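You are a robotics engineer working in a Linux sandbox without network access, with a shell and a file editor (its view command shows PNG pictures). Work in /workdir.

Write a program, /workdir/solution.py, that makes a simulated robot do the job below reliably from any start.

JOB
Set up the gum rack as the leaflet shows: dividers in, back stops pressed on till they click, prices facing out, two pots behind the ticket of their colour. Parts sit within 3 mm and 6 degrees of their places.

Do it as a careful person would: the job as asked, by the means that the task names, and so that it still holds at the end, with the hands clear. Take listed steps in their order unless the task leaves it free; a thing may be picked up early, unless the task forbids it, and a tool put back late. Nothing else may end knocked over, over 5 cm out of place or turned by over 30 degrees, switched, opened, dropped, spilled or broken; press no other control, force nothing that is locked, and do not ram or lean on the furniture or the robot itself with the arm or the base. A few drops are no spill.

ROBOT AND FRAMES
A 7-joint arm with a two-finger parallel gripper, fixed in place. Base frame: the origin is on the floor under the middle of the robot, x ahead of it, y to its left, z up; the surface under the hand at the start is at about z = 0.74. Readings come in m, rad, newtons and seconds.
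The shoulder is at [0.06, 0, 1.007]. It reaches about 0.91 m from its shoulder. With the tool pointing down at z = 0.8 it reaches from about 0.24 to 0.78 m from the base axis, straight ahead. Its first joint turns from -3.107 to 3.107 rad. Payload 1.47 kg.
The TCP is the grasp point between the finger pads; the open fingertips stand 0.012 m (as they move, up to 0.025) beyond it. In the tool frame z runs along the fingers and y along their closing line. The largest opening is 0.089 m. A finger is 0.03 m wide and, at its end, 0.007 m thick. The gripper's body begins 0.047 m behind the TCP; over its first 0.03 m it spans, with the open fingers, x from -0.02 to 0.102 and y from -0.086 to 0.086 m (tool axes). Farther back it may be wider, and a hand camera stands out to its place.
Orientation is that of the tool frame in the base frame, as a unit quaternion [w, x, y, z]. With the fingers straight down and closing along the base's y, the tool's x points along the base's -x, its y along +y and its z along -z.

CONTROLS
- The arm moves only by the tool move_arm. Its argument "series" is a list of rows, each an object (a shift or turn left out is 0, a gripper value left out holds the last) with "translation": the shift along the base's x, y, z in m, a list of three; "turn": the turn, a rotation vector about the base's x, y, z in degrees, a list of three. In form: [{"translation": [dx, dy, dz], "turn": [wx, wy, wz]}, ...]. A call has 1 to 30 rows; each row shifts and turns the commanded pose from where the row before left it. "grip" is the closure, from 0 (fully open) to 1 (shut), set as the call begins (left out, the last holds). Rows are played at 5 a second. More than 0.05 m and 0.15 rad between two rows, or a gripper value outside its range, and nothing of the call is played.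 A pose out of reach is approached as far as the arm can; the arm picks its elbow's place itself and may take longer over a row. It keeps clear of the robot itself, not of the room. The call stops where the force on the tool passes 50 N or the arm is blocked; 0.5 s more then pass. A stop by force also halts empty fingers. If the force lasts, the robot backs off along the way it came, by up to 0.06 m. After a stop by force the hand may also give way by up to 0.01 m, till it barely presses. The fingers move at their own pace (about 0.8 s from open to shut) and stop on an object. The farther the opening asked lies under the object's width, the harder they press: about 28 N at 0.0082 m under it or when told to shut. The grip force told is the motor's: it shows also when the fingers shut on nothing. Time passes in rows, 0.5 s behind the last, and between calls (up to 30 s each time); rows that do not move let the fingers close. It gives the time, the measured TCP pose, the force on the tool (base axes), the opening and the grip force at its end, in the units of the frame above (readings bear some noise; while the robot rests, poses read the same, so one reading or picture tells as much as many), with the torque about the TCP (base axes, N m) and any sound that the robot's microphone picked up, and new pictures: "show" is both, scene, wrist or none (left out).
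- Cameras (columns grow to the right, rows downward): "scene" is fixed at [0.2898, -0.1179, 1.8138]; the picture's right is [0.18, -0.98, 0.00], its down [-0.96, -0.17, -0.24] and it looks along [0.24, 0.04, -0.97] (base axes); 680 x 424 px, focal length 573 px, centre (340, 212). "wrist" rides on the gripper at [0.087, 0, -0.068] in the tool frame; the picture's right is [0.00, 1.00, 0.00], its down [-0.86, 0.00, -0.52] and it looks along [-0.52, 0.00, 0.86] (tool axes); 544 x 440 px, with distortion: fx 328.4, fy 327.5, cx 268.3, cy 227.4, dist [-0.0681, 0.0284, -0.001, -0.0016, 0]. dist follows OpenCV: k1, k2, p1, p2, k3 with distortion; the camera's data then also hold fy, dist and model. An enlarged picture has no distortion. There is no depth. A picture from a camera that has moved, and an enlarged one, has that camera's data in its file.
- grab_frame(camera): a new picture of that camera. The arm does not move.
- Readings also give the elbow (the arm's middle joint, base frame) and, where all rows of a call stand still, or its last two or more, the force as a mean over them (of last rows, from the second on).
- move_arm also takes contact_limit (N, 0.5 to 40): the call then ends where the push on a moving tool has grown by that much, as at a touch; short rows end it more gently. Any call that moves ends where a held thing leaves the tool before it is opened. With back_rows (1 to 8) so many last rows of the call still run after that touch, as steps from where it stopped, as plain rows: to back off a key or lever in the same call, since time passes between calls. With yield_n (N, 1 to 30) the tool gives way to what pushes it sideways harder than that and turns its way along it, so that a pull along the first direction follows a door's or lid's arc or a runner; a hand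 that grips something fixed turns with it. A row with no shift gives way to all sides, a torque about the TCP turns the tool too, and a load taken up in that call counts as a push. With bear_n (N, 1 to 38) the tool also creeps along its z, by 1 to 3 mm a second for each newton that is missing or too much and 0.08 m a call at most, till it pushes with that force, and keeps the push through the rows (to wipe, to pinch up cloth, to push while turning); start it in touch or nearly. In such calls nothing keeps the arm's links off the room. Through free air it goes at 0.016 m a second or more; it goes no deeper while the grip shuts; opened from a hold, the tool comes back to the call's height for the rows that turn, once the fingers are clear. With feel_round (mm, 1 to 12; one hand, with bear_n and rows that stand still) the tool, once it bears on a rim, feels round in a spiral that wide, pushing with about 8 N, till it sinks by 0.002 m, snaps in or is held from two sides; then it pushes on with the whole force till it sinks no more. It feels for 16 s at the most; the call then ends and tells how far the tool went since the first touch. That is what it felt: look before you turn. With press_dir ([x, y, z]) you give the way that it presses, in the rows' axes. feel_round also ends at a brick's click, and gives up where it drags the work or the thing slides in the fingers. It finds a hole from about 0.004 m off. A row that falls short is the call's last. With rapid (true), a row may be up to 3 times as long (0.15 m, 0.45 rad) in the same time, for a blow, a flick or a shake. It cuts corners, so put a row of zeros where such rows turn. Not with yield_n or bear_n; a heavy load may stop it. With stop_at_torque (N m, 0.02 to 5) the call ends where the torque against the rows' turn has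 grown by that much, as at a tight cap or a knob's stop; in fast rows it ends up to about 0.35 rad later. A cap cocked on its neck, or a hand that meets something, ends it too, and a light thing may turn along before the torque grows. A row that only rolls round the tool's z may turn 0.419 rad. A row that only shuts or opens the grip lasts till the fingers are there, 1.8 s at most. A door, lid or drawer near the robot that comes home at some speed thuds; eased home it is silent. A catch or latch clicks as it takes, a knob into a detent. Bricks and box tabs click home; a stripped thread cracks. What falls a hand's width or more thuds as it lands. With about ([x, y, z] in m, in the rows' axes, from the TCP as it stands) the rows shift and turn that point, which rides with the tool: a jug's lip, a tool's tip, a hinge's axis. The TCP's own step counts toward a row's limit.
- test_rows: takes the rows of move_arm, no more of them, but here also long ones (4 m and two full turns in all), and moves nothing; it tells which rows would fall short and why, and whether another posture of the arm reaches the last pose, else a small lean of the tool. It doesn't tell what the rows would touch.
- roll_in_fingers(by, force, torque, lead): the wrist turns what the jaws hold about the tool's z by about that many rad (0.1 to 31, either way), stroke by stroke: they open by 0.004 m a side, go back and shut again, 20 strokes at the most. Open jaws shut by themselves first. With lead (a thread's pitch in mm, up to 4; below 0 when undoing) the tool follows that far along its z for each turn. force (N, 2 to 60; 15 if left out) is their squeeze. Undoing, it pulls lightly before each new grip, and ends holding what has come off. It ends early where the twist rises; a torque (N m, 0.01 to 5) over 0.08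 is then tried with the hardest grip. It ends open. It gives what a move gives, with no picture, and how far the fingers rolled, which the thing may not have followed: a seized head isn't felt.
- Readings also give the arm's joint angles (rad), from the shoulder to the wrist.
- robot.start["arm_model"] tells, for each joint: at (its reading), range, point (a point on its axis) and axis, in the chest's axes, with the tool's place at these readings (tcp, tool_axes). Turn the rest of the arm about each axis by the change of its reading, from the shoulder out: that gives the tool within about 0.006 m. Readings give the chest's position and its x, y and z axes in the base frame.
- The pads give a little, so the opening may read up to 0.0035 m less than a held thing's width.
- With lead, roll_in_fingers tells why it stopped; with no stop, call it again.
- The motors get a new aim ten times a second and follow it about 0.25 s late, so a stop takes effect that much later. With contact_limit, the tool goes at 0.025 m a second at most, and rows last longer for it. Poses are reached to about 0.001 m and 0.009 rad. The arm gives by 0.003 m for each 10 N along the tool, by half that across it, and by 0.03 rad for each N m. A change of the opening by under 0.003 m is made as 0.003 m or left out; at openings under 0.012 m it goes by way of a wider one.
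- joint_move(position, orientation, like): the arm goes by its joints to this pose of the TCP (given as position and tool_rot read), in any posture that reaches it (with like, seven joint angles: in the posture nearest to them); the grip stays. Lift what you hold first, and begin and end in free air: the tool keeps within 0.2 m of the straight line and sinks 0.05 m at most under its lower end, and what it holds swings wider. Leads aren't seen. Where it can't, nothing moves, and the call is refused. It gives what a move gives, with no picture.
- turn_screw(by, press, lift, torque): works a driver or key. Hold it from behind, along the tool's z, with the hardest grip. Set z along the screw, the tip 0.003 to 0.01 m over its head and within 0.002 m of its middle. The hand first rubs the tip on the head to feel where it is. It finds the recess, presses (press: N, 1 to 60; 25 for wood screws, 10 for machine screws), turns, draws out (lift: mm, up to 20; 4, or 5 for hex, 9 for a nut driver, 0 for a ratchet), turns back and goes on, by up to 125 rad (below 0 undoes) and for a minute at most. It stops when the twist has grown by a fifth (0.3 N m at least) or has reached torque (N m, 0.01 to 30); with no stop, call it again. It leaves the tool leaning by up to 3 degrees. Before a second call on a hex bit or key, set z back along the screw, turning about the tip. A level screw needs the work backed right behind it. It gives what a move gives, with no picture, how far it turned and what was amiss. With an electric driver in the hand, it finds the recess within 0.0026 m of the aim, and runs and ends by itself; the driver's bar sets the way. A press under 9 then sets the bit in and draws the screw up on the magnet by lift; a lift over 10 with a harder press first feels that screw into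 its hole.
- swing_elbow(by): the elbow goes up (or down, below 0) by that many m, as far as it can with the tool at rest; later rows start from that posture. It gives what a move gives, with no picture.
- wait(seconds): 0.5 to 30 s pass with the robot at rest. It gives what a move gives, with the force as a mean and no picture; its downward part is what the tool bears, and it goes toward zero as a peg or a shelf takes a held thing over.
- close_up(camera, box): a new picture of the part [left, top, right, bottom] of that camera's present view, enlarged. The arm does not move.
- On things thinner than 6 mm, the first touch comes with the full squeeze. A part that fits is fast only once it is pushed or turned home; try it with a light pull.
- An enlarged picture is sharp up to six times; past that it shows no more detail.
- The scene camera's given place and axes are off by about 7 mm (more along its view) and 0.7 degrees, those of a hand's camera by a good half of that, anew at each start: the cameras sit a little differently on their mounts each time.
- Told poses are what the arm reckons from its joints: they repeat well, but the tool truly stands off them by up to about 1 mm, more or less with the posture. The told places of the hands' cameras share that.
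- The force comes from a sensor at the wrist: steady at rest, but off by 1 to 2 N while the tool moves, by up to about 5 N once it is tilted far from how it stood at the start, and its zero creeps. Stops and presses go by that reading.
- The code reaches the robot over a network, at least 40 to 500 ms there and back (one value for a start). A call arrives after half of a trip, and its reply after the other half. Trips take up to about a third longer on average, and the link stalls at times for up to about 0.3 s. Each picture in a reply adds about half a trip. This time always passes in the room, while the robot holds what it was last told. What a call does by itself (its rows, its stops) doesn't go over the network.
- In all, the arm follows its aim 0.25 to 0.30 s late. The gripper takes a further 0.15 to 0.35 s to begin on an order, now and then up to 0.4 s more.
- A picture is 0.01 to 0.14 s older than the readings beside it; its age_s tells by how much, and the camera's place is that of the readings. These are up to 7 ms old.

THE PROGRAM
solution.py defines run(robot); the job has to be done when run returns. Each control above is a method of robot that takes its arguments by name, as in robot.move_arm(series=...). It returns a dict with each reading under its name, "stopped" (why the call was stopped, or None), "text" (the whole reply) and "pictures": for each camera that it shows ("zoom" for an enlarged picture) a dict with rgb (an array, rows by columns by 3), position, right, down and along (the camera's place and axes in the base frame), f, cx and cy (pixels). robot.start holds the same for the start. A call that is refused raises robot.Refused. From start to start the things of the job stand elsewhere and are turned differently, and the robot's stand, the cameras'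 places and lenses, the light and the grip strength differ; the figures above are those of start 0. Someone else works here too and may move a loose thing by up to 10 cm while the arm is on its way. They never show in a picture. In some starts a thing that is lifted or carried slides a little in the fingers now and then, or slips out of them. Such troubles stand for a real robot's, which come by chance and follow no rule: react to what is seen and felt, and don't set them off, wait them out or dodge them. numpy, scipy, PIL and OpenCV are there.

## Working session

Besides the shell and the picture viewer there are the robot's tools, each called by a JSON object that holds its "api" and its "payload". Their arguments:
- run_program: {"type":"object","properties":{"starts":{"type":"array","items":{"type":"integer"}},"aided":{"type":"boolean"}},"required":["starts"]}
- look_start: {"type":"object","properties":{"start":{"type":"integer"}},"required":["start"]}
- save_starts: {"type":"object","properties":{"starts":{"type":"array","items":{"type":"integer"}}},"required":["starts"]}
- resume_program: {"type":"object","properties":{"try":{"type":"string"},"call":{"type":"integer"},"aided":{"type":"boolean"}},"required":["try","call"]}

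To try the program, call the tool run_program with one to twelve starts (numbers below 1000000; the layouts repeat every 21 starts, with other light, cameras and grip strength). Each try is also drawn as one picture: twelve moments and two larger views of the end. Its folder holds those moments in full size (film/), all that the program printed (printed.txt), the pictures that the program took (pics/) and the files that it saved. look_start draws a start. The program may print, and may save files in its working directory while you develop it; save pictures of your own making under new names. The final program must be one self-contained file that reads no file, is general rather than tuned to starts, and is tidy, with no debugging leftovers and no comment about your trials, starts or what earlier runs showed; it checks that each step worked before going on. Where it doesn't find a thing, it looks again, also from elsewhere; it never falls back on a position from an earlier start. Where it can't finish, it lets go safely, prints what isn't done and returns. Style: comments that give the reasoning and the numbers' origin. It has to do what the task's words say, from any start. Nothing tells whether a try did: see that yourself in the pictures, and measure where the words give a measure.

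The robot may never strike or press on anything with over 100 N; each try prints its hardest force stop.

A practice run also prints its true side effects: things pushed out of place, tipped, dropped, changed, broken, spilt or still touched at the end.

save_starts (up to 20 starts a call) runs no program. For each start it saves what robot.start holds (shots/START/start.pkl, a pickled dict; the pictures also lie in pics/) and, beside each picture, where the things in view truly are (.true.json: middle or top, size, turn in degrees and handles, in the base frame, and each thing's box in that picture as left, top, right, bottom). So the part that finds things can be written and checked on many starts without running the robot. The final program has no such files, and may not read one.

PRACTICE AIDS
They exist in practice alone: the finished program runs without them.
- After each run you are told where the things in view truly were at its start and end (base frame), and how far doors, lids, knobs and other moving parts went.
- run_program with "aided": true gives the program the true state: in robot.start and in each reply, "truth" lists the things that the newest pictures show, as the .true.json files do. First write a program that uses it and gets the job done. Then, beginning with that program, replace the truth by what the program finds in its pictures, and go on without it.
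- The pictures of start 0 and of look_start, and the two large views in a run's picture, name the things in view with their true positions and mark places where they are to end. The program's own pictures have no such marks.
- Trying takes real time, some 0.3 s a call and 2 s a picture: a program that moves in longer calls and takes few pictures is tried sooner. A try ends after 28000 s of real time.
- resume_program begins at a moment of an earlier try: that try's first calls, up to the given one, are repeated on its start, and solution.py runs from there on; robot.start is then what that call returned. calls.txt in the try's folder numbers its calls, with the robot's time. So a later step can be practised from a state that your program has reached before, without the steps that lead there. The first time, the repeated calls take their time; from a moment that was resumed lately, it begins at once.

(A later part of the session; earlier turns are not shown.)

```bash
cd /workdir/dev && cat p6_job.py
```

```text
# ---------------------------------------------------------------- planning a move

MOST_LEAN = 76 * DEG            # beyond this the wrist comes down on the table
PUSHING = Grip(np.eye(4), np.zeros(3), 0.023, 0.025, by_tips=True, hover=0.0)
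NUDGING = replace(PUSHING, width=0.0, opening=0.0)
DRAGGING = replace(NUDGING)
HAULING = replace(NUDGING, opening=FULL_OPENING)


@dataclass(eq=False)
class Pick:
    """A grip on a part that stands or lies at a pose."""
    part: np.ndarray
    grip: Grip
    cost: float = 0.0


@functools.cache
def hand_shape(opening):
    return finger_shape(opening) + HAND_BODY


def lean_cost(tool):
    """Upright is best; leaning, the camera had better be on the high side."""
    lean = lean_of(tool)
    return lean + lean ** 2 + 0.2 * (tool[2, 0] < -0.02)


class Planner:
    """Chooses how to grip a part, and where to take it with that grip. `misses` are the tool's
    poses in earlier attempts that came to nothing."""

    def __init__(self, scene, kind, part, goal, misses=()):
        self.scene, self.arm, self.kind, self.part = scene, scene.arm, kind, part
        self.goal, self.misses, self.bare = goal, misses, []
        self.clutter, self.itself = Clutter(scene.pieces()), Clutter(bodies(kind.shape))
        for name in ("pick_strain", "goal_strain", "onward_strain"):
            setattr(self, name, functools.cache(getattr(self, name)))

    def strain(self, tool, grip, load=None):
        """Like Arm.strain, for gripping or letting go here, with the way in and out."""
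        arm, load = self.arm, moved(self.kind.shape, inv(grip.tool)) if load is None else load
        shut, wide = hand_shape(grip.width + 2 * MM), hand_shape(grip.opening)
        if heights(shut, tool)[0] < arm.level + (-1.5 if grip.by_tips else 1) * MM:
            return np.inf
        hover = backed(tool, grip.hover)
        way = [backed(tool, back) for back in np.arange(0, grip.hover, 0.015)]
        way += [raised(hover, up) for up in np.arange(0, 0.125 - grip.hover, 0.025)]
        room = np.inf
        for shape, place in [(shut, tool)] + [(wide, place) for place in way]:
            # The hand is drawn 1.5 mm too large, except at the tips.
            place = backed(place, 0 if grip.by_tips else -2.5 * MM)
            room = min(room, self.clutter.room(shape, place) + 1.5 * MM)
            if room < 0:
                return np.inf
        return arm.strain(tool, load) + 0.3 * arm.strain(hover, []) + 2 * shortfall(room, 5 * MM)

    def pick_strain(self, pick):
        grip, tool = pick.grip, gripping(pick.part, pick.grip)
        if (self.itself.room(hand_shape(grip.width + 2 * MM), grip.tool) < 0
                or self.itself.room(hand_shape(grip.opening), inv(pick.part) @ tool) < 0):
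            return np.inf
        return self.strain(tool, grip) + 2 * self.tried(tool)

    def goal_strain(self, goal, grip):
        tool = self.scene.pose_of(goal) @ grip.tool
        if not goal.is_wall():
            return self.strain(tool, grip)
        if abs(grip.tool[2, 1]) < 0.9:      # one finger has to be at the part's foot
            return np.inf
        shift = PUSH_IN * self.scene.seat(goal)[:3, 1]
        grip = replace(grip, opening=grip.width + 10 * MM)
        return max(self.strain(tool, grip), self.strain(pose(shift) @ tool, grip, []))

    def tried(self, tool):
        return sum(apart(tool, miss) < 0.015 and norm(step_between(tool, miss)[3:]) < 20 * DEG
                   for miss in self.misses)

    def picks(self, part, grips):
        """Those of the grips that come from above, with the jaws not too far from level."""
        found, tools = [], np.array([grip.tool for grip in grips])
        for twin in self.kind.twins:
            for grip, tool in zip(grips, part @ twin @ tools):
                most_slope = np.sin(SLIGHT) if grip.roll else 0.75
                if -tool[2, 2] > np.cos(MOST_LEAN) and abs(tool[2, 1]) < most_slope:
                    turn = wrap(heading_of(tool) - self.arm.azimuth(tool[:3, 3]))
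                    cost = grip.cost + lean_cost(tool) * (1 + 3 * grip.by_tips) + 0.05 * abs(turn)
                    found.append(Pick(part @ twin, grip, cost))
        return found

    def straight_in(self, part):
        """(cost, pick): the easiest pick with which the part can go to its goal, or None."""
        def strain(pick):
            there = self.goal_strain(self.goal, pick.grip)
            return there if there == np.inf else there + self.pick_strain(pick)

        # Held by one end it is harder to aim, so that is kept for when the middle has failed.
        picks = self.picks(part, [grip for grip in self.kind.grips
                                  if grip.seats and (self.misses or not grip.pinch[0])])
        if ENDS and self.kind is A_DIVIDER and part[2, 3] < 0.7505 and not self.misses: picks = self.picks(part, [g for g in self.kind.grips if g.seats and abs(g.pinch[0]) > 0.07])  #DBG
        return easiest([(pick.cost + lean_cost(pick.grip.tool), pick) for pick in picks], strain)

    def way_up(self, part):
        """(tool, shift, grip) for pushing the foot of a flat part that leans on something
        towards that prop, until it is steep enough to be gripped by its faces; or None."""
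        along, _, up = part[:3, :3].T
        if not is_flat(self.kind) or abs(along[2]) > 0.1 or not 0.35 < up[2] < 0.95:
            return None
        foot = flat(*part[:2, 3], heights(self.kind.shape, part)[0], np.arctan2(-up[0], up[1]))
        x, y, z = apply(inv(foot), self.clutter.points).T
        ahead = (np.abs(x) < 0.02) & (y > 0) & (y < 0.05) & (z > 3 * MM) & (z < 0.04)
        free = np.where(ahead, y - z / np.tan(STEEP * DEG) - 2 * MM, np.inf)
        if free.min() == np.inf or z[free.argmin()] < 0.018:    # over a low prop it would tip
            return None
        facing = np.eye(4) if along @ foot[:3, 0] > 0 else HALF_TURN
        steep = foot @ flat(0, free.min()) @ tipped(x=STEEP - 90) @ facing
        # The fingers, 30 mm wide, start on the ground 8 mm short of the part.
        start = (0, -0.025, finger_reach(PUSHING.opening) + MM)
        shift = (free.min() + 8 * MM) * foot[:3, 1]
        cost, tool = easiest(
            [(0, foot @ hand(start, side * np.pi / 2)) for side in (-1, 1)],
            lambda tool: np.inf if self.tried(tool) else
            max(self.strain(tool, PUSHING, []), self.strain(pose(shift) @ tool, PUSHING, [])))
        cost += 0 if tool is None else self.straight_in(steep)[0]
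        return (tool, shift, PUSHING) if cost < np.inf else None

    def rests(self):
        """(cost, goals) for each attitude in which the part may be set down and gripped anew.
        Upright is best; the last resort is to lay it on open ground as it lies."""
        kind = self.kind
        size = norm(corners_of(kind.shape) - middle_of(kind.shape), axis=1).max()
        self.bare = self.scene.bare_spots(self.part[:3, 3], size + 0.012)
        turns = [(0, np.eye(4)), (12, pose(axes=settled(kind.shape, self.part)[:3, :3]))]
        walls = []
        if is_flat(kind):
            # One that lies is leant on something. One that is the wrong way up is let fall on
            # its back, so that a ticket shows its label.
            walls = [(1, [goal for holder in (DIVIDERS, PRICES, THE_DECK)
                          for goal in leaning_places(holder, turn)])
                     for turn in (np.eye(4), HALF_TURN)]
            turns += [(6, tipped(x=-25) @ tipped(y=angle))
                      for angle in ((90, 180, 270) if is_ticket(kind) else [180])]
        else:
            # Let go from such a tilt, half of what topples them, they rock back on to their feet.
            tilt = 10 if is_pot(kind) else 20
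            turns += [(0.6, tipped(x, y)) for way in (-tilt, tilt) for x, y in ((way, 0), (0, way))]
        return walls + [(cost, [Goal(None, spot @ tipped(z=yaw), resting(kind.shape, turn))
                                for spot in self.bare for yaw in range(0, 360, 30)])
                        for cost, turn in turns if self.bare]

    def best_goal(self, grip, goals):
        """(cost, goal): the best of these places to leave the part with this grip."""
        options = []
        for goal in goals:
            place = self.scene.pose_of(goal)
            out, top = place[:2, 3] - self.arm.shoulder[:2], place[:2, 2] * (not goal.is_wall())
            if apart(place, self.part) > 0.015 or np.abs(place - self.part)[:3, 2].max() > 0.3:
                # The next grip will come from the part's top, which had better face the robot.
                options.append((0.5 * apart(place, self.part) + 0.8 * (top @ unit(out) + norm(top)),
                                goal))

        def strain(goal):
            onward = self.onward_strain(goal)
            return onward if onward == np.inf else onward + self.goal_strain(goal, grip)

        return easiest(options, strain)

    def onward_strain(self, goal):
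        """The strain of getting hold of the part again there."""
        seat = self.scene.seat(goal)
        if not goal.is_wall():
            return min(2.0, max(self.arm.strain(seat @ hand((0, 0, 0.05), heading), [])
                                for heading in (0, np.pi)))
        if self.clutter.room(self.kind.shape, raised(seat @ goal.rest, 2 * MM)) < 1.5 * MM:
            return np.inf
        steep = flat(0, -7 * MM) @ tipped(x=STEEP - ASLANT) @ pose(axes=goal.rest[:3, :3])
        return self.straight_in(seat @ steep)[0]

    def by_way_of_rest(self, held=None):
        """(pick, goal) for setting the part down in a better way; `held` if it is in hand."""
        rests = self.rests()
        best_goal = functools.cache(lambda grip, rest: self.best_goal(grip, rests[rest][1]))
        options = [(pick.cost + cost + lean_cost(goals[0].rest @ pick.grip.tool), (pick, rest))
                   for pick in ([held] if held else self.picks(self.part, self.kind.grips))
                   for rest, (cost, goals) in enumerate(rests)
                   if lean_of(goals[0].rest @ pick.grip.tool) < MOST_LEAN]

        def strain(option):
            pick, rest = option
            first = 0.0 if held else self.pick_strain(pick)
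            return first if first == np.inf else first + best_goal(pick.grip, rest)[0]

        cost, option = easiest(options, strain)
        log("  by rest", cost, len(options), option and option[1])  #DBG
        return (option[0], best_goal(option[0].grip, option[1])[1]) if option else (None, None)

    def touching(self, tool):
        """The pose, lowered until the shut fingers meet the part."""
        while (self.itself.room(hand_shape(0.0), inv(self.part) @ tool) > MM
               and tool[2, 3] > self.arm.level):
            tool = raised(tool, -MM)
        return tool

    def slides(self, angles):
        """(cost, shift) for each free way, in these directions, to more open ground."""
        shape, found = self.kind.shape, []
        if is_flat(self.kind) and self.clutter.room(shape, self.part) < -4 * MM:
            return []       # it is in a slot, and would take the stand or the deck along
        face = self.part[:3, 1] * np.sign(self.part[2, 1]) * is_flat(self.kind)
        for angle, length in itertools.product(angles, (0.02, 0.04, 0.08, 0.12)):
            shift = length * np.array([np.cos(angle), np.sin(angle), 0])
            if face @ unit(shift) < -0.2:       # it leans, and would be driven into its prop
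                continue
            rooms = [min(self.clutter.room(shape, place, 0.03),
                         self.arm.clearance(place, shape, hand=False))
                     for place in (pose(shift * t) @ self.part for t in np.linspace(0, 1, 13))]
            if min(rooms) > min(rooms[0], 3 * MM) - MM:
                end = pose(apply(self.part, middle_of(shape)) + shift)
                onward = min((apart(end, spot) for spot in self.bare), default=1)
                tight = np.mean([shortfall(room, 0.01) for room in rooms])
                found.append((2 * shortfall(rooms[-1], 0.03) + 2 * tight + 6 * onward, shift))
        return found

    def hauls(self):
        """(cost, (tool, shift, grip)) for pinching a far stop or pot, however it is turned and
        if only with the pads' corners, and drawing it in. The hand has to lean by some 45
        degrees to get there, and then can come back but little before the wrist is straight."""
        arm, kind, part = self.arm, self.kind, self.part
        if is_flat(kind) or apart(part, pose(arm.shoulder)) < 0.7:
            return []
        top = np.array((0, -18, 48) if kind is A_STOP else (0, 0, 69)) * MM     # wall, or cap
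        spot = apply(part, top if tilt_of(part) < SLIGHT else middle_of(kind.shape))
        found, slides = [], self.slides([arm.azimuth(spot) + np.pi])
        for lean, turn, short in itertools.product(range(20, 50, 2), (0, -12, 12), range(0, 31, 3)):
            pads = hand(spot, arm.azimuth(spot) + turn * DEG, lean * DEG)
            tool = backed(arm.drawn_in(pads, short * MM), finger_reach(0) - 10 * MM)
            if self.itself.room(hand_shape(FULL_OPENING), inv(part) @ tool) > 2 * MM:
                found += [(cost + 0.1 * short - 3, (tool, shift, HAULING))
                          for cost, shift in slides]
        return found

    def way_out(self, earlier):
        """(tool, shift, grip) for shifting a part that is hemmed in or too far off, or None.
        One that lies on the table is best dragged. One that leans is wedged by that, and wood
        holds better than the fingertips. The grips used `earlier` give way to the other."""
        arm, shape, part = self.arm, self.kind.shape, self.part
        middle, (low, top) = apply(part, middle_of(shape)), heights(shape, part)
        sticks = is_flat(self.kind) and (abs(part[2, 1]) < 0.95 or low > arm.level + 0.018)
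        lengthwise = self.slides([np.arctan2(y, x) + turn for x, y, z in part[:3, :3].T
                                  for turn in (0, np.pi) if abs(z) < 0.7])
        any_way, options = lengthwise + self.slides(ALL_ROUND), self.hauls()
        for along, turn, lean in itertools.product((0, -50, 50) if self.kind is A_DIVIDER else [0],
                                                   range(-90, 91, 15), range(0, 46, 15)):
            spot = middle + along * MM * part[:3, 0]
            tool = hand((*spot[:2], top), arm.azimuth(spot) + turn * DEG, lean * DEG)
            tool = self.touching(backed(tool, finger_reach(0) + 0.02))
            # Pressed high up, a part that leans would tip over its prop.
            high = apply(tool, (0, 0, finger_reach(0)))[2] - spot[2]
            cost = (lean + 0.1 * abs(turn)) * DEG + 5 * MM * abs(along) + 100 * high + 2 * sticks
            options += [(cost + more, (tool, shift, DRAGGING)) for more, shift in any_way]
        for (cost, shift), tips, turn in itertools.product(
                lengthwise, np.arange(low + MM, top - 2 * MM, 6 * MM), range(4)):
            # The fingers, up to 30 mm across, come down 7 mm or more behind the part.
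< truncated lines 266-491 >
... miss.max(axis=(1, 2)) + 5 * norm(steps[:, 3:] - exact[3:], axis=1)
            log("  line", costs[0], costs.min(), steps[costs.argmin()] / GRID)  #DBG
            if costs[0] < max(0.45, costs.min() + 0.1):
                break
            arm.follow([stepped(arm.tool, steps[costs.argmin()])])
        return costs[0] < costs.min() + 3

    def lower(self, goal, depth):
        """Lowers the part until it touches, slowly where a touch is to be expected."""
        for height, pace in ((depth - 3 * MM, 1.5 * MM), (4 * MM, 4 * MM), (-8 * MM, 1.5 * MM)):
            if not self.arm.creep(raised(self.arm.tool, height - self.height(goal)), pace):
                break
        log("  down", self.height(goal) * 1e3, self.arm.stopped, untwist(inv(self.scene.seat(goal)) @ self.foot(goal)) * 1e3)  #DBG

    def press(self):
        """Presses a back stop on, no harder than it takes to make it click. The arm gives
        outwards by a third of what it gives upwards, so for a straight push it aims inwards."""
        arm = self.arm
        way = unit(arm.drawn_in(pose((*arm.tool[:2, 3], -1)), 0.3)[:3, 3] - (*arm.tool[:2, 3], 0))
        for force in (12, 20, 28, 34, 38, 38):
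            arm.play([STILL] * 5, bear_n=force, press_dir=way.tolist())
            log("  pressed", self.height(self.goal) * 1e3, force, arm.sounds)  #DBG
            if self.clicked():
                return

    def clicked(self):
        return self.kind is A_STOP and "snap" in self.arm.sounds

    def insert(self, goal):
        """Puts the part into the deck. Where it catches it is measured afresh, and then felt in."""
        arm, depth = self.arm, goal.fit.depth * MM
        for attempt, aside in enumerate(np.array([0, 0, 0.9, -0.9, 0]) * MM):
            self.carry(goal)
            free = arm.creep(self.over(goal, depth + 4 * MM))
            views = self.see_held(goal)
            if (free and views and self.scene.see(goal.holder, views, 0.4)
                    and self.height(goal) > depth + 2 * MM
                    and self.line_up(goal, self.scene.seat(goal) @ flat(0, aside))):
                self.lower(goal, depth)
                caught = self.height(goal) - depth
                if caught > -4 * MM and not is_pot(self.kind):
                    if caught < 6 * MM:     # it stands on the rim, which tells how deep it is held
                        self.anchor = inv(arm.tool) @ raised(arm.tool @ self.held, -caught)
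                        self.hold(self.anchor)
                    if attempt:
                        arm.play([STILL] * 5, bear_n=8, feel_round=3, press_dir=[0, 0, -1])
                        log("  felt", self.height(goal) * 1e3, arm.stopped, untwist(inv(self.scene.seat(goal)) @ self.foot(goal)) * 1e3)  #DBG
                if self.kind is A_STOP:
                    if self.height(goal) < depth - 2 * MM:
                        self.press()
                elif self.height(goal) < 8 * MM:
                    return
            if self.clicked():
                return
            self.lift()
        raise Trouble(f"the {self.kind.name} does not go in")

    def put(self, goal):
        arm = self.arm
        log("put", goal.holder and goal.holder.name, self.scene.pose_of(goal), "lean", lean_of(self.over(goal, 0)) / DEG)  #DBG
        self.traces = [goal] + self.traces[-1:]
        if goal.fit is None:
            self.carry(goal)
            if arm.creep(self.over(goal, 0.02)):
                self.see_held(goal)
                self.lower(goal, 0.012)
            dbg_shot(arm, "rest")  #DBG
        else:
            self.insert(goal)
        self.traces, self.last = [goal], arm.tool @ self.held
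        arm.headroom = max(HEADROOM, heights(self.kind.shape, self.last)[1] - arm.level + 0.012)
        if goal.is_wall():
            self.stand_up(goal)
        else:
            self.let_go()

    def stand_up(self, goal):
        """Drops the flat part against its wall, and pushes its foot in with the lower finger."""
        arm, inwards = self.arm, self.scene.seat(goal)[:3, 1]
        end = pose(PUSH_IN * inwards) @ self.over(goal, 0)
        self.grip, arm.load = None, []
        arm.grip(arm.opening + 10 * MM)
        dbg_shot(arm, "dropped")  #DBG
        arm.rub(step_between(arm.tool, end), 3)     # off the table it would ride over the foot
        dbg_shot(arm, "stood")  #DBG
        self.let_go(arm.opening)

    def shove(self, part, tool, shift, grip):
        """Moves a part without lifting it: pushes it along the ground, hauls it in, or drags it
        with the shut fingertips pressed lightly on it."""
        arm = self.arm
        log("DRAG-HAUL" if grip is HAULING else "DRAG" if grip is DRAGGING else "PUSH" if grip is PUSHING else "PUSH-NUDGE", self.kind.name, tool, shift * 1e3)  #DBG
        arm.grip(grip.opening)
        arm.travel(tool)
        self.misses.append(tool)
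        self.shoves.append(grip)
        self.approach(raised(tool, 0.012))
        self.traces, self.last = [], pose(shift) @ part
        touched = not arm.creep(raised(tool, -(15 if grip is DRAGGING else 2) * MM), 1.5 * MM)
        if grip is HAULING:
            arm.grip(0)
            log("  pinched", arm.opening * 1e3)  #DBG
            arm.creep(pose(shift) @ raised(arm.tool, 2 * MM))
            dbg_shot(arm, "haul")  #DBG
            arm.grip(FULL_OPENING)
            if tilt_of(part) < SLIGHT:      # then it is sought like any other that stands
                self.last = None
        elif grip is not DRAGGING:
            # Back up by the 2 mm, lest a nudge meet the side of what the part lies on.
            arm.follow([raised(arm.tool, 2 * MM * (touched or grip is NUDGING))])
            arm.creep(pose(shift) @ raised(tool, arm.tool[2, 3] - tool[2, 3]), 2 * MM)
            dbg_shot(arm, "push")  #DBG
            arm.follow([pose(-5 * MM * unit(shift)) @ arm.tool], 2 * MM)
        elif touched:
            # A part that leans sinks as it slides off its prop, so the start is slow.
            first = unit(shift) * 20 * MM
            arm.rub(first, 5, 0.7 * MM)
            arm.rub(shift - first, 4)
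            dbg_shot(arm, "drag")  #DBG
        arm.follow([raised(arm.tool, 0.01)], 3 * MM)
        arm.follow([arm.aloft(arm.tool)])
        arm.grip(FULL_OPENING)

    def set_aside(self):
        """Frees the hand by setting the held part down at a safe place."""
        part, grip = self.arm.tool @ self.held, replace(self.grip, tool=inv(self.held))
        _, goal = Planner(self.scene, self.kind, part, self.goal).by_way_of_rest(Pick(part, grip))
        if goal is None:
            raise Trouble(f"there is no place to set the {self.kind.name} down")
        self.put(goal)

    def note_slip(self):
        """A part that falls at a place where it was meant to be may well have landed there.
        It may also stand higher than anything else, up to a divider's length."""
        self.last = self.arm.tool @ self.held
        log("TROUBLE SLIP", self.kind.name, self.last, self.arm.sounds)  #DBG
        print("slip", self.kind.name, self.last[:3, 3].round(3), self.arm.sounds)  #DBG
        self.traces = [goal for goal in self.traces
                       if apart(self.scene.pose_of(goal), self.last) < 0.03]
        self.arm.headroom = 0.18
        self.let_go()

    # ---- a step

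    def find(self):
        """The pose of the part that is being worked on, or else of a fresh one."""
        scene, kind, part = self.scene, self.kind, None
        if self.last is None:
            with contextlib.suppress(Trouble):
                goal = scene.locate(kind)
                part = scene.pose_of(goal)
                scene.forget(kind, part)
                part = scene.confirm(kind, goal) if is_ticket(kind) else part
        for goal in self.traces:
            if part is None and tilt_of(scene.pose_of(goal)) < SLIGHT:
                part = scene.confirm(kind, goal)
        if part is None:
            if self.last is None and scene.fallen:
                self.turn_back()
            part = scene.hunt(kind, None if self.last is None else self.last[:3, 3])
            log("FOUND", kind.name, part)  #DBG
            dbg_cmp(kind, part)  #DBG
            self.traces, self.last = [], part
        scene.forget(kind, part)
        self.arm.headroom = max(HEADROOM, heights(kind.shape, part)[1] - self.arm.level + 0.012)
        return part

    def leave(self, part):
        """Dividers are all alike, so one that has fallen among those in the stand is left
        until they are out of the fingers' way. False if that is not the case here, or if it
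        sticks up into the way of what is carried."""
        scene = self.scene
        others = self.kind is A_DIVIDER and moved(scene.filling(DIVIDERS), scene.frame(DIVIDERS))
        if (not others or not self.may_wait or self.arm.headroom > HEADROOM
                or Clutter(others).room(DIVIDER, part, 0.03) > 0.025):
            return False
        log("FORCED LEAVE", part)  #DBG
        scene.fallen.append(part)
        self.traces, self.last, self.misses = [], None, []
        return True

    def turn_back(self):
        """Goes back to a divider that was left for later."""
        self.last, self.may_wait, self.misses = self.scene.fallen.pop(), False, []
        log("FORCED BACK", self.last)  #DBG
        self.scene.forget(A_DIVIDER, self.last)

    def is_seated(self, part, goal):
        """The job allows 3 mm, of which 0.6 are left for the error of measuring, and 6 degrees,
        which a part with its marks in place cannot exceed: the slots let it lean by 5."""
        marks = np.array(goal.fit.marks) * MM
        places = apply(self.scene.seat(goal), marks)
        miss = min(norm(apply(part @ twin, marks) - places, axis=1).max()
                   for twin in self.kind.twins)
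        log("  seated?", miss * 1e3, tilt_of(part) / DEG)  #DBG
        return miss < 2.4 * MM and tilt_of(part) < SLIGHT

    def advance(self, part):
        """Puts the part in, or else does what brings that nearer."""
        part = dbg_fake(self, part)  #DBG
        planner = Planner(self.scene, self.kind, part, self.goal, self.misses)
        pick, target = planner.straight_in(part)[1], self.goal
        if pick is None or self.misses:
            if self.last is not None and self.leave(part):
                return
            if self.last is None and self.scene.fallen:     # that bars the way to a fresh one
                self.scene.take_stock(DIVIDERS)
                return self.turn_back()
        if pick is None:
            if push := planner.way_up(part):
                return self.shove(part, *push)
            pick, target = planner.by_way_of_rest()
        # After three attempts in vain, a fallen part is shifted for a fresh start. One that
        # stands about in its place is not, since it would take the deck along.
        middle = middle_of(self.kind.shape)
        astray = norm(apply(part, middle) - apply(self.scene.pose_of(self.goal), middle)) > 6 * MM
        if astray and (pick is None or self.last is not None and len(self.misses) % 4 == 3):
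            if push := planner.way_out(self.shoves):
                return self.shove(part, *push)
        if pick is None:
            raise Trouble(f"there is no way to move the {self.kind.name}")
        if target.is_wall():
            self.scene.visit(target.holder)
        self.take(pick)
        dbg_drop(self, self.goal)  #DBG
        self.put(target)

    def fit_part(self, kind, goal, check=False):
        """Works on one part until it is seen in its place. With `check` it should be there."""
        arm, scene, reason = self.arm, self.scene, "it does not stay in its place"
        self.kind, self.goal, self.traces, self.last, self.may_wait = kind, goal, [], None, True
        self.misses, self.shoves, arm.viewpoints, arm.sounds = [], [], [], ""
        if kind is not A_DIVIDER:
            scene.fallen = []
        if check:
            self.traces, self.last = [goal], scene.pose_of(goal)
            scene.forget(kind, self.last)
        dbg_preset(self)  #DBG
        for _ in range(20):
            try:
                if self.grip and self.clicked():
                    self.let_go()
                if self.grip:
                    self.set_aside()
                part = scene.pose_of(goal) if self.clicked() else self.find()
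                if self.clicked() if kind is A_STOP else self.is_seated(part, goal):
                    scene.inside[THE_DECK].append((kind.shape, inv(scene.frame(THE_DECK)) @ part))
                    log("DONE", kind.name, untwist(inv(self.scene.seat(goal)) @ part) * 1e3)  #DBG
                    dbg_seat(kind, goal.seat)  #DBG
                    return
                self.advance(part)
            except Slipped:
                self.note_slip()
            except (Trouble, arm.robot.Refused) as trouble:
                log("TROUBLE", trouble)  #DBG
                reason = trouble
        raise Trouble(reason)

    def get_ready(self):
        """Calibrates the camera, finds everything, and returns the leaflet's steps."""
        arm, scene = self.arm, self.scene
        arm.by_joints(arm.outlook(arm.azimuth(arm.tool[:3, 3])))
        fingers = scene.see_fingers()
        if FAKE: scene.read_leaflet(scene.survey()[:0] + [fingers][:0] + [arm.look()]); scene.calibrate(fingers)  #DBG
        lanes = scene.read_leaflet(scene.survey())
        if not any(scene.calibrate(fingers) for _ in range(3)):
            raise Trouble("the camera cannot be calibrated on the deck")
        return steps_for(lanes)

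    def give_up(self):
        """Leaves the hand empty and clear of everything."""
        arm = self.arm
        for _ in range(2):
            with contextlib.suppress(Trouble, arm.robot.Refused):
                if self.grip:
                    self.set_aside()
        if self.grip:       # then it is lowered where it is, until it touches
            lowest = heights(self.kind.shape, arm.tool @ self.held)[0]
            with contextlib.suppress(Slipped):
                arm.creep(raised(arm.tool, arm.level - lowest))
            self.let_go()
        arm.follow([arm.aloft(arm.tool)])


def run(robot):
    dbg_start(robot)  #DBG
    job, to_do = Job(robot), None
    try:
        steps = job.get_ready()
        steps = dbg_skip(job, dbg_steps(steps))  #DBG
        # What merely stands in the deck can be nudged by later parts, so it is checked again.
        to_do = [(kind, goal, False) for kind, goal in steps]
        to_do += [(kind, goal, True) for kind, goal in steps if is_ticket(kind) or is_pot(kind)]
        while to_do:
            job.fit_part(*to_do[0])
            del to_do[0]
        print("The rack is set up.")
    except (Trouble, robot.Refused) as trouble:
        job.give_up()
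        names = [kind.name for kind, _, check in to_do or () if check == to_do[0][2]]
        print(f"Not done: {', '.join(names) or 'the whole rack'} ({trouble}).")
```

```bash
cd /workdir/dev && sed -n 266,491p p6_job.py
```

```text
            behind = ((middle - apply(part, corners_of(shape))) @ unit(shift)).max() + 22 * MM
            tool = hand((*(middle - behind * unit(shift))[:2], tips + finger_reach(0)),
                        np.arctan2(shift[1], shift[0]) + turn * np.pi / 2)
            options.append((cost + 30 * (tips - low) + 2 * (not sticks),
                            (tool, shift + 11 * MM * unit(shift), NUDGING)))

        def strain(option):
            tool, shift, grip = option
            worst = 0.0
            for share in np.linspace(1, 0, int(norm(shift) / 0.015) + 2):
                if worst < np.inf:
                    worst = max(worst, self.strain(pose(shift * share) @ tool, grip, []))
            return worst + 2 * self.tried(tool)

        return easiest([(cost + 1.5 * earlier.count(option[2]), option)
                        for cost, option in options], strain)[1]


# ---------------------------------------------------------------- the job

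class Job:
    """Takes the parts and puts them in, one by one."""

    def __init__(self, robot):
        self.arm = Arm(robot)
        self.scene = Scene(self.arm)
        self.kind = None            # of the part that is being worked on
        self.goal = None            # its place in the rack
        self.misses = []            # the tool's poses in attempts since it was last in hand
        self.shoves = []            # the grips with which it has been shifted
        self.traces = []            # goals at which it may be, the likeliest first
        self.last = None            # its last known pose, once it has been handled
        self.may_wait = True        # whether it may still be left for later
        self.grip = None            # while it is held
        self.held = None            # its pose in the tool frame, as last measured ...
        self.anchor = None          # ... and as the pads hold it, by all that is known

    def hold(self, held):
        self.held, self.arm.load = held, moved(self.kind.shape, held)

    # ---- taking a part

    def approach(self, tool):
        if not self.arm.creep(tool):
            self.arm.follow([backed(self.arm.tool, 0.02)])
            raise Trouble("the hand met something on its way down")

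    def take(self, pick):
        arm, kind, grip = self.arm, self.kind, pick.grip
        log("take", kind.name, pick.part, "grip", grip.tool, grip.width * 1e3, grip.roll / DEG, "lean", lean_of(pick.part @ grip.tool) / DEG)  #DBG
        arm.grip(grip.opening)
        hover = backed(gripping(pick.part, grip))
        arm.travel(hover)
        self.misses.append(gripping(pick.part, grip))
        self.approach(hover)
        foot = (*apply(pick.part, grip.pinch)[:2], heights(kind.shape, pick.part)[0])
        rocks = is_flat(kind) and abs(pick.part[2, 1]) < 0.2
        spread = (2 * MM, 2 * MM, 0.4 * MM, 0.03 if rocks else 0.002, 0.002, 0.05)
        part, agreement = measure([arm.look()], kind.shape, pick.part, spread, 4 * MM,
                                  self.scene.pieces(), hand(foot, heading_of(hover)),
                                  printed=is_ticket(kind) and grip.by_tips)
        log("  hover", part, untwist(inv(pick.part) @ part) * 1e3, agreement)  #DBG
        dbg_cmp(kind, part)  #DBG
        if agreement < 0.55:
            raise Trouble(f"the {kind.name} is not where it was")
        goal = gripping(part, grip)
        arm.follow([backed(goal)])
        if not grip.by_tips:
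            self.approach(goal)
        elif not arm.creep(goal, 3 * MM):       # the ground may be felt a little early
            goal = raised(goal, np.clip(arm.tool[2, 3] + MM - goal[2, 3], 0, 3 * MM))
        if arm.off(goal) > 0.7:
            arm.creep(goal)
        log("  at grasp", step_between(arm.tool, goal) * 1e3, arm.joints)  #DBG
        if arm.off(goal) > 3:
            raise Trouble(f"the hand does not get to the {kind.name}")
        self.traces, self.last = [Goal(None, flat(*foot), pose(-np.array(foot)) @ part)], part
        # The tips move outwards as they close, so near the ground they close no more than needed.
        arm.grip(grip.width - 10 * MM if grip.by_tips else 0)
        log("  gripped", arm.opening * 1e3)  #DBG
        if not -4 * MM < arm.opening - grip.width < 2.5 * MM or arm.opening < 2 * MM:
            self.let_go(grip.opening)
            raise Trouble(f"the fingers did not close on the {kind.name}")
        # The pads centre the part and turn it flat; along them it stays as it stood.
        pads = pose(apply(inv(grip.tool), grip.pinch))
        off = untwist(inv(pads) @ inv(arm.tool) @ part @ grip.tool @ pads)
        self.grip, arm.load_width = grip, grip.width
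        self.anchor = pads @ twist(off * (1, 0, 1, 0, 1, 0)) @ inv(pads) @ inv(grip.tool)
        self.hold(self.anchor)
        self.lift()
        arm.headroom, self.misses = HEADROOM, []

    def lift(self):
        """Draws the part out gently, lest the deck or a stand come up with it. A touch is
        also reported where a push ends, so only a pull counts."""
        arm = self.arm
        goal = arm.within_reach(raised(arm.tool, 0.02), 2 * MM)
        for _ in range(4):
            free = arm.creep(goal)
            log("  lifted", arm.opening * 1e3, arm.stopped, arm.force)  #DBG
            if free:
                return
            if arm.force[2] < -TOUCH:
                break
        self.let_go()
        raise Trouble(f"the {self.kind.name} is stuck")

    def let_go(self, opening=None):
        arm = self.arm
        self.grip, arm.load = None, []
        arm.grip(arm.opening + WIDER * MM if opening is None else opening)
        arm.follow([backed(arm.tool)], 0.012)
        arm.follow([arm.aloft(arm.tool)])
        arm.grip(FULL_OPENING)

    # ---- putting it in

    def foot(self, goal):
        """The frame at the held part's foot, which is to meet the goal's seat."""
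        return self.arm.tool @ self.held @ inv(goal.rest)

    def height(self, goal):
        return self.foot(goal)[2, 3] - self.scene.seat(goal)[2, 3]

    def over(self, goal, height):
        """The tool's pose with the part this high over its goal."""
        return raised(self.scene.pose_of(goal), height) @ inv(self.held)

    def held_pose(self, views):
        """(pose, agreement) of the part in the fingers. The pads hold it centred and flat, but
        it can slide and tip between them. One camera hardly tells depth, so the depth that
        is known is kept until the picture speaks against it."""
        kind, tool = self.kind, self.arm.tool
        shape, loose = kind.shape, (MM, FIXED, 5 * MM, FIXED, 0.04, FIXED)
        if is_ticket(kind):
            # Seen edge on, only its short end tells anything, and cannot tell a slide from a tilt.
            shape = [solid(shape[0].corners / MM, kind.colour, shape[0].radius / MM, fewest=12)]
            loose = (0.2 * MM, FIXED, 5 * MM, FIXED, 0.004, FIXED)
        start = tool @ self.anchor
        # A guess must not gain by sinking out of sight into what lies below.
        covers = higher_than(self.scene.pieces(), heights(kind.shape, start)[0])
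        about = pose(apply(start, self.grip.pinch), hand((0, 0, 0), heading_of(tool))[:3, :3])

        def fitted(guess, spread=(MM, 0.3 * MM, 0.4 * MM, 0.002, 0.006, 0.005), slack=2 * MM):
            return measure(views, shape, guess, spread, slack, covers, about,
                           swell=0.15 * MM * is_flat(kind))

        part, agreement = fitted(start)
        shift = untwist(inv(about) @ part @ inv(start) @ about)
        log("  held", shift * 1e3, agreement)  #DBG
        in_place = (np.abs(shift[::2]) < (1.5 * MM, 1.5 * MM, 0.025)).all()
        if in_place and agreement > 0.85:
            return part, agreement
        # Things slide down rather than sideways, and slide or tip a little rather than far.
        # A ticket is too light to tip far, and seen edge on it would suit any such guess.
        best = agreement + 0.06 if in_place else 0.0
        changes = [(slide, 0) for slide in (0, 4, 8, 12, 16)]
        if not is_ticket(kind):
            changes += [(4, side * tip) for tip in range(6, 91, 6) for side in (-1, 1)]
        for slide, tip in changes:
            if tip and best > 0.75:
                break
            guess = about @ flat(0, 0, slide * MM) @ tipped(y=tip) @ inv(about) @ start
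            slid, _ = fitted(guess, loose, (4 if tip else 3) * MM)
            other, its_agreement = fitted(slid)
            if its_agreement > max(best, 0.7 if tip else 0.55):
                best, self.anchor = its_agreement + 0.02, inv(tool) @ slid
                part, agreement = other, its_agreement
                log("  SLID", untwist(inv(about) @ part @ inv(start) @ about) * 1e3, agreement)  #DBG
        return part, agreement

    def see_held(self, goal):
        """Measures the part in the fingers. Returns the views, or None if it is not made out."""
        arm = self.arm
        if self.grip.by_tips:       # held like that, it cannot slide without falling
            return None
        aim = apply(self.foot(goal), (0, 0, 0.02)) + 0.025 * arm.tool[:3, 0]
        views = [arm.look(), arm.look(3, aim)]
        for view in views:
            view.in_hand = finger_shape(arm.opening)
        dbg_dump(self.kind, views, self.anchor, arm, self.scene, self.grip)  #DBG
        part, agreement = self.held_pose(views)
        dbg_cmp(self.kind, part)  #DBG
        if agreement < 0.55:
            arm.play([STILL])       # the opening tells whether it is still there
            return None
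        self.hold(inv(arm.tool) @ part)
        for view in views:
            view.in_hand += arm.load
        return views

    def carry(self, goal):
        """Carries the part high over its goal, following the holder if that has been moved."""
        for _ in range(4):
            planned = self.over(goal, 0)
            self.arm.travel(planned)
            views = self.see_held(goal)
            if norm(step_between(planned, self.over(goal, 0))[3:]) > 12 * DEG:
                raise Trouble(f"the {self.kind.name} has tipped in the fingers")
            if goal.fit is None:
                return
            if views is None:
                raise Trouble(f"the {self.kind.name} cannot be made out in the fingers")
            if not self.scene.see(goal.holder, views[:1]):
                log("DECK MOVED?")  #DBG
                self.scene.visit(goal.holder)
            elif apart(planned, self.over(goal, 0)) < 8 * MM:
                return
        raise Trouble(f"the {goal.holder.name} cannot be made out under the hand")

    def line_up(self, goal, seat):
        """Steps the arm on its grid until the part's marks are over their places. Tilting
        by one step moves the part's foot by about half a millimetre, which fills the gaps.
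        False if they stay far off."""
        arm, play = self.arm, np.array(goal.fit.play) * MM
        marks = np.array(goal.fit.marks) * MM
        marks = np.vstack([marks, marks + (0, 0, 12 * MM)])
        near = np.insert(list(itertools.product((-1, 0, 1), repeat=5)), 2, 0, axis=1)
        for _ in range(8):
            exact = step_between(arm.tool, seat @ goal.rest @ inv(self.held)) * (1, 1, 0, 1, 1, 1)
            steps = np.vstack([STILL, (np.round(exact / GRID) + near) * GRID])
            points = apply(self.foot(goal), marks)
            levers = points - arm.tool[:3, 3]
            after = points + steps[:, None, :3] + np.cross(steps[:, None, 3:], levers)
            miss = np.abs(apply(inv(seat), after) - marks)[..., :2] / play
            costs = miss.max(axis=(1, 2)) + 5 * norm(steps[:, 3:] - exact[3:], axis=1)
```

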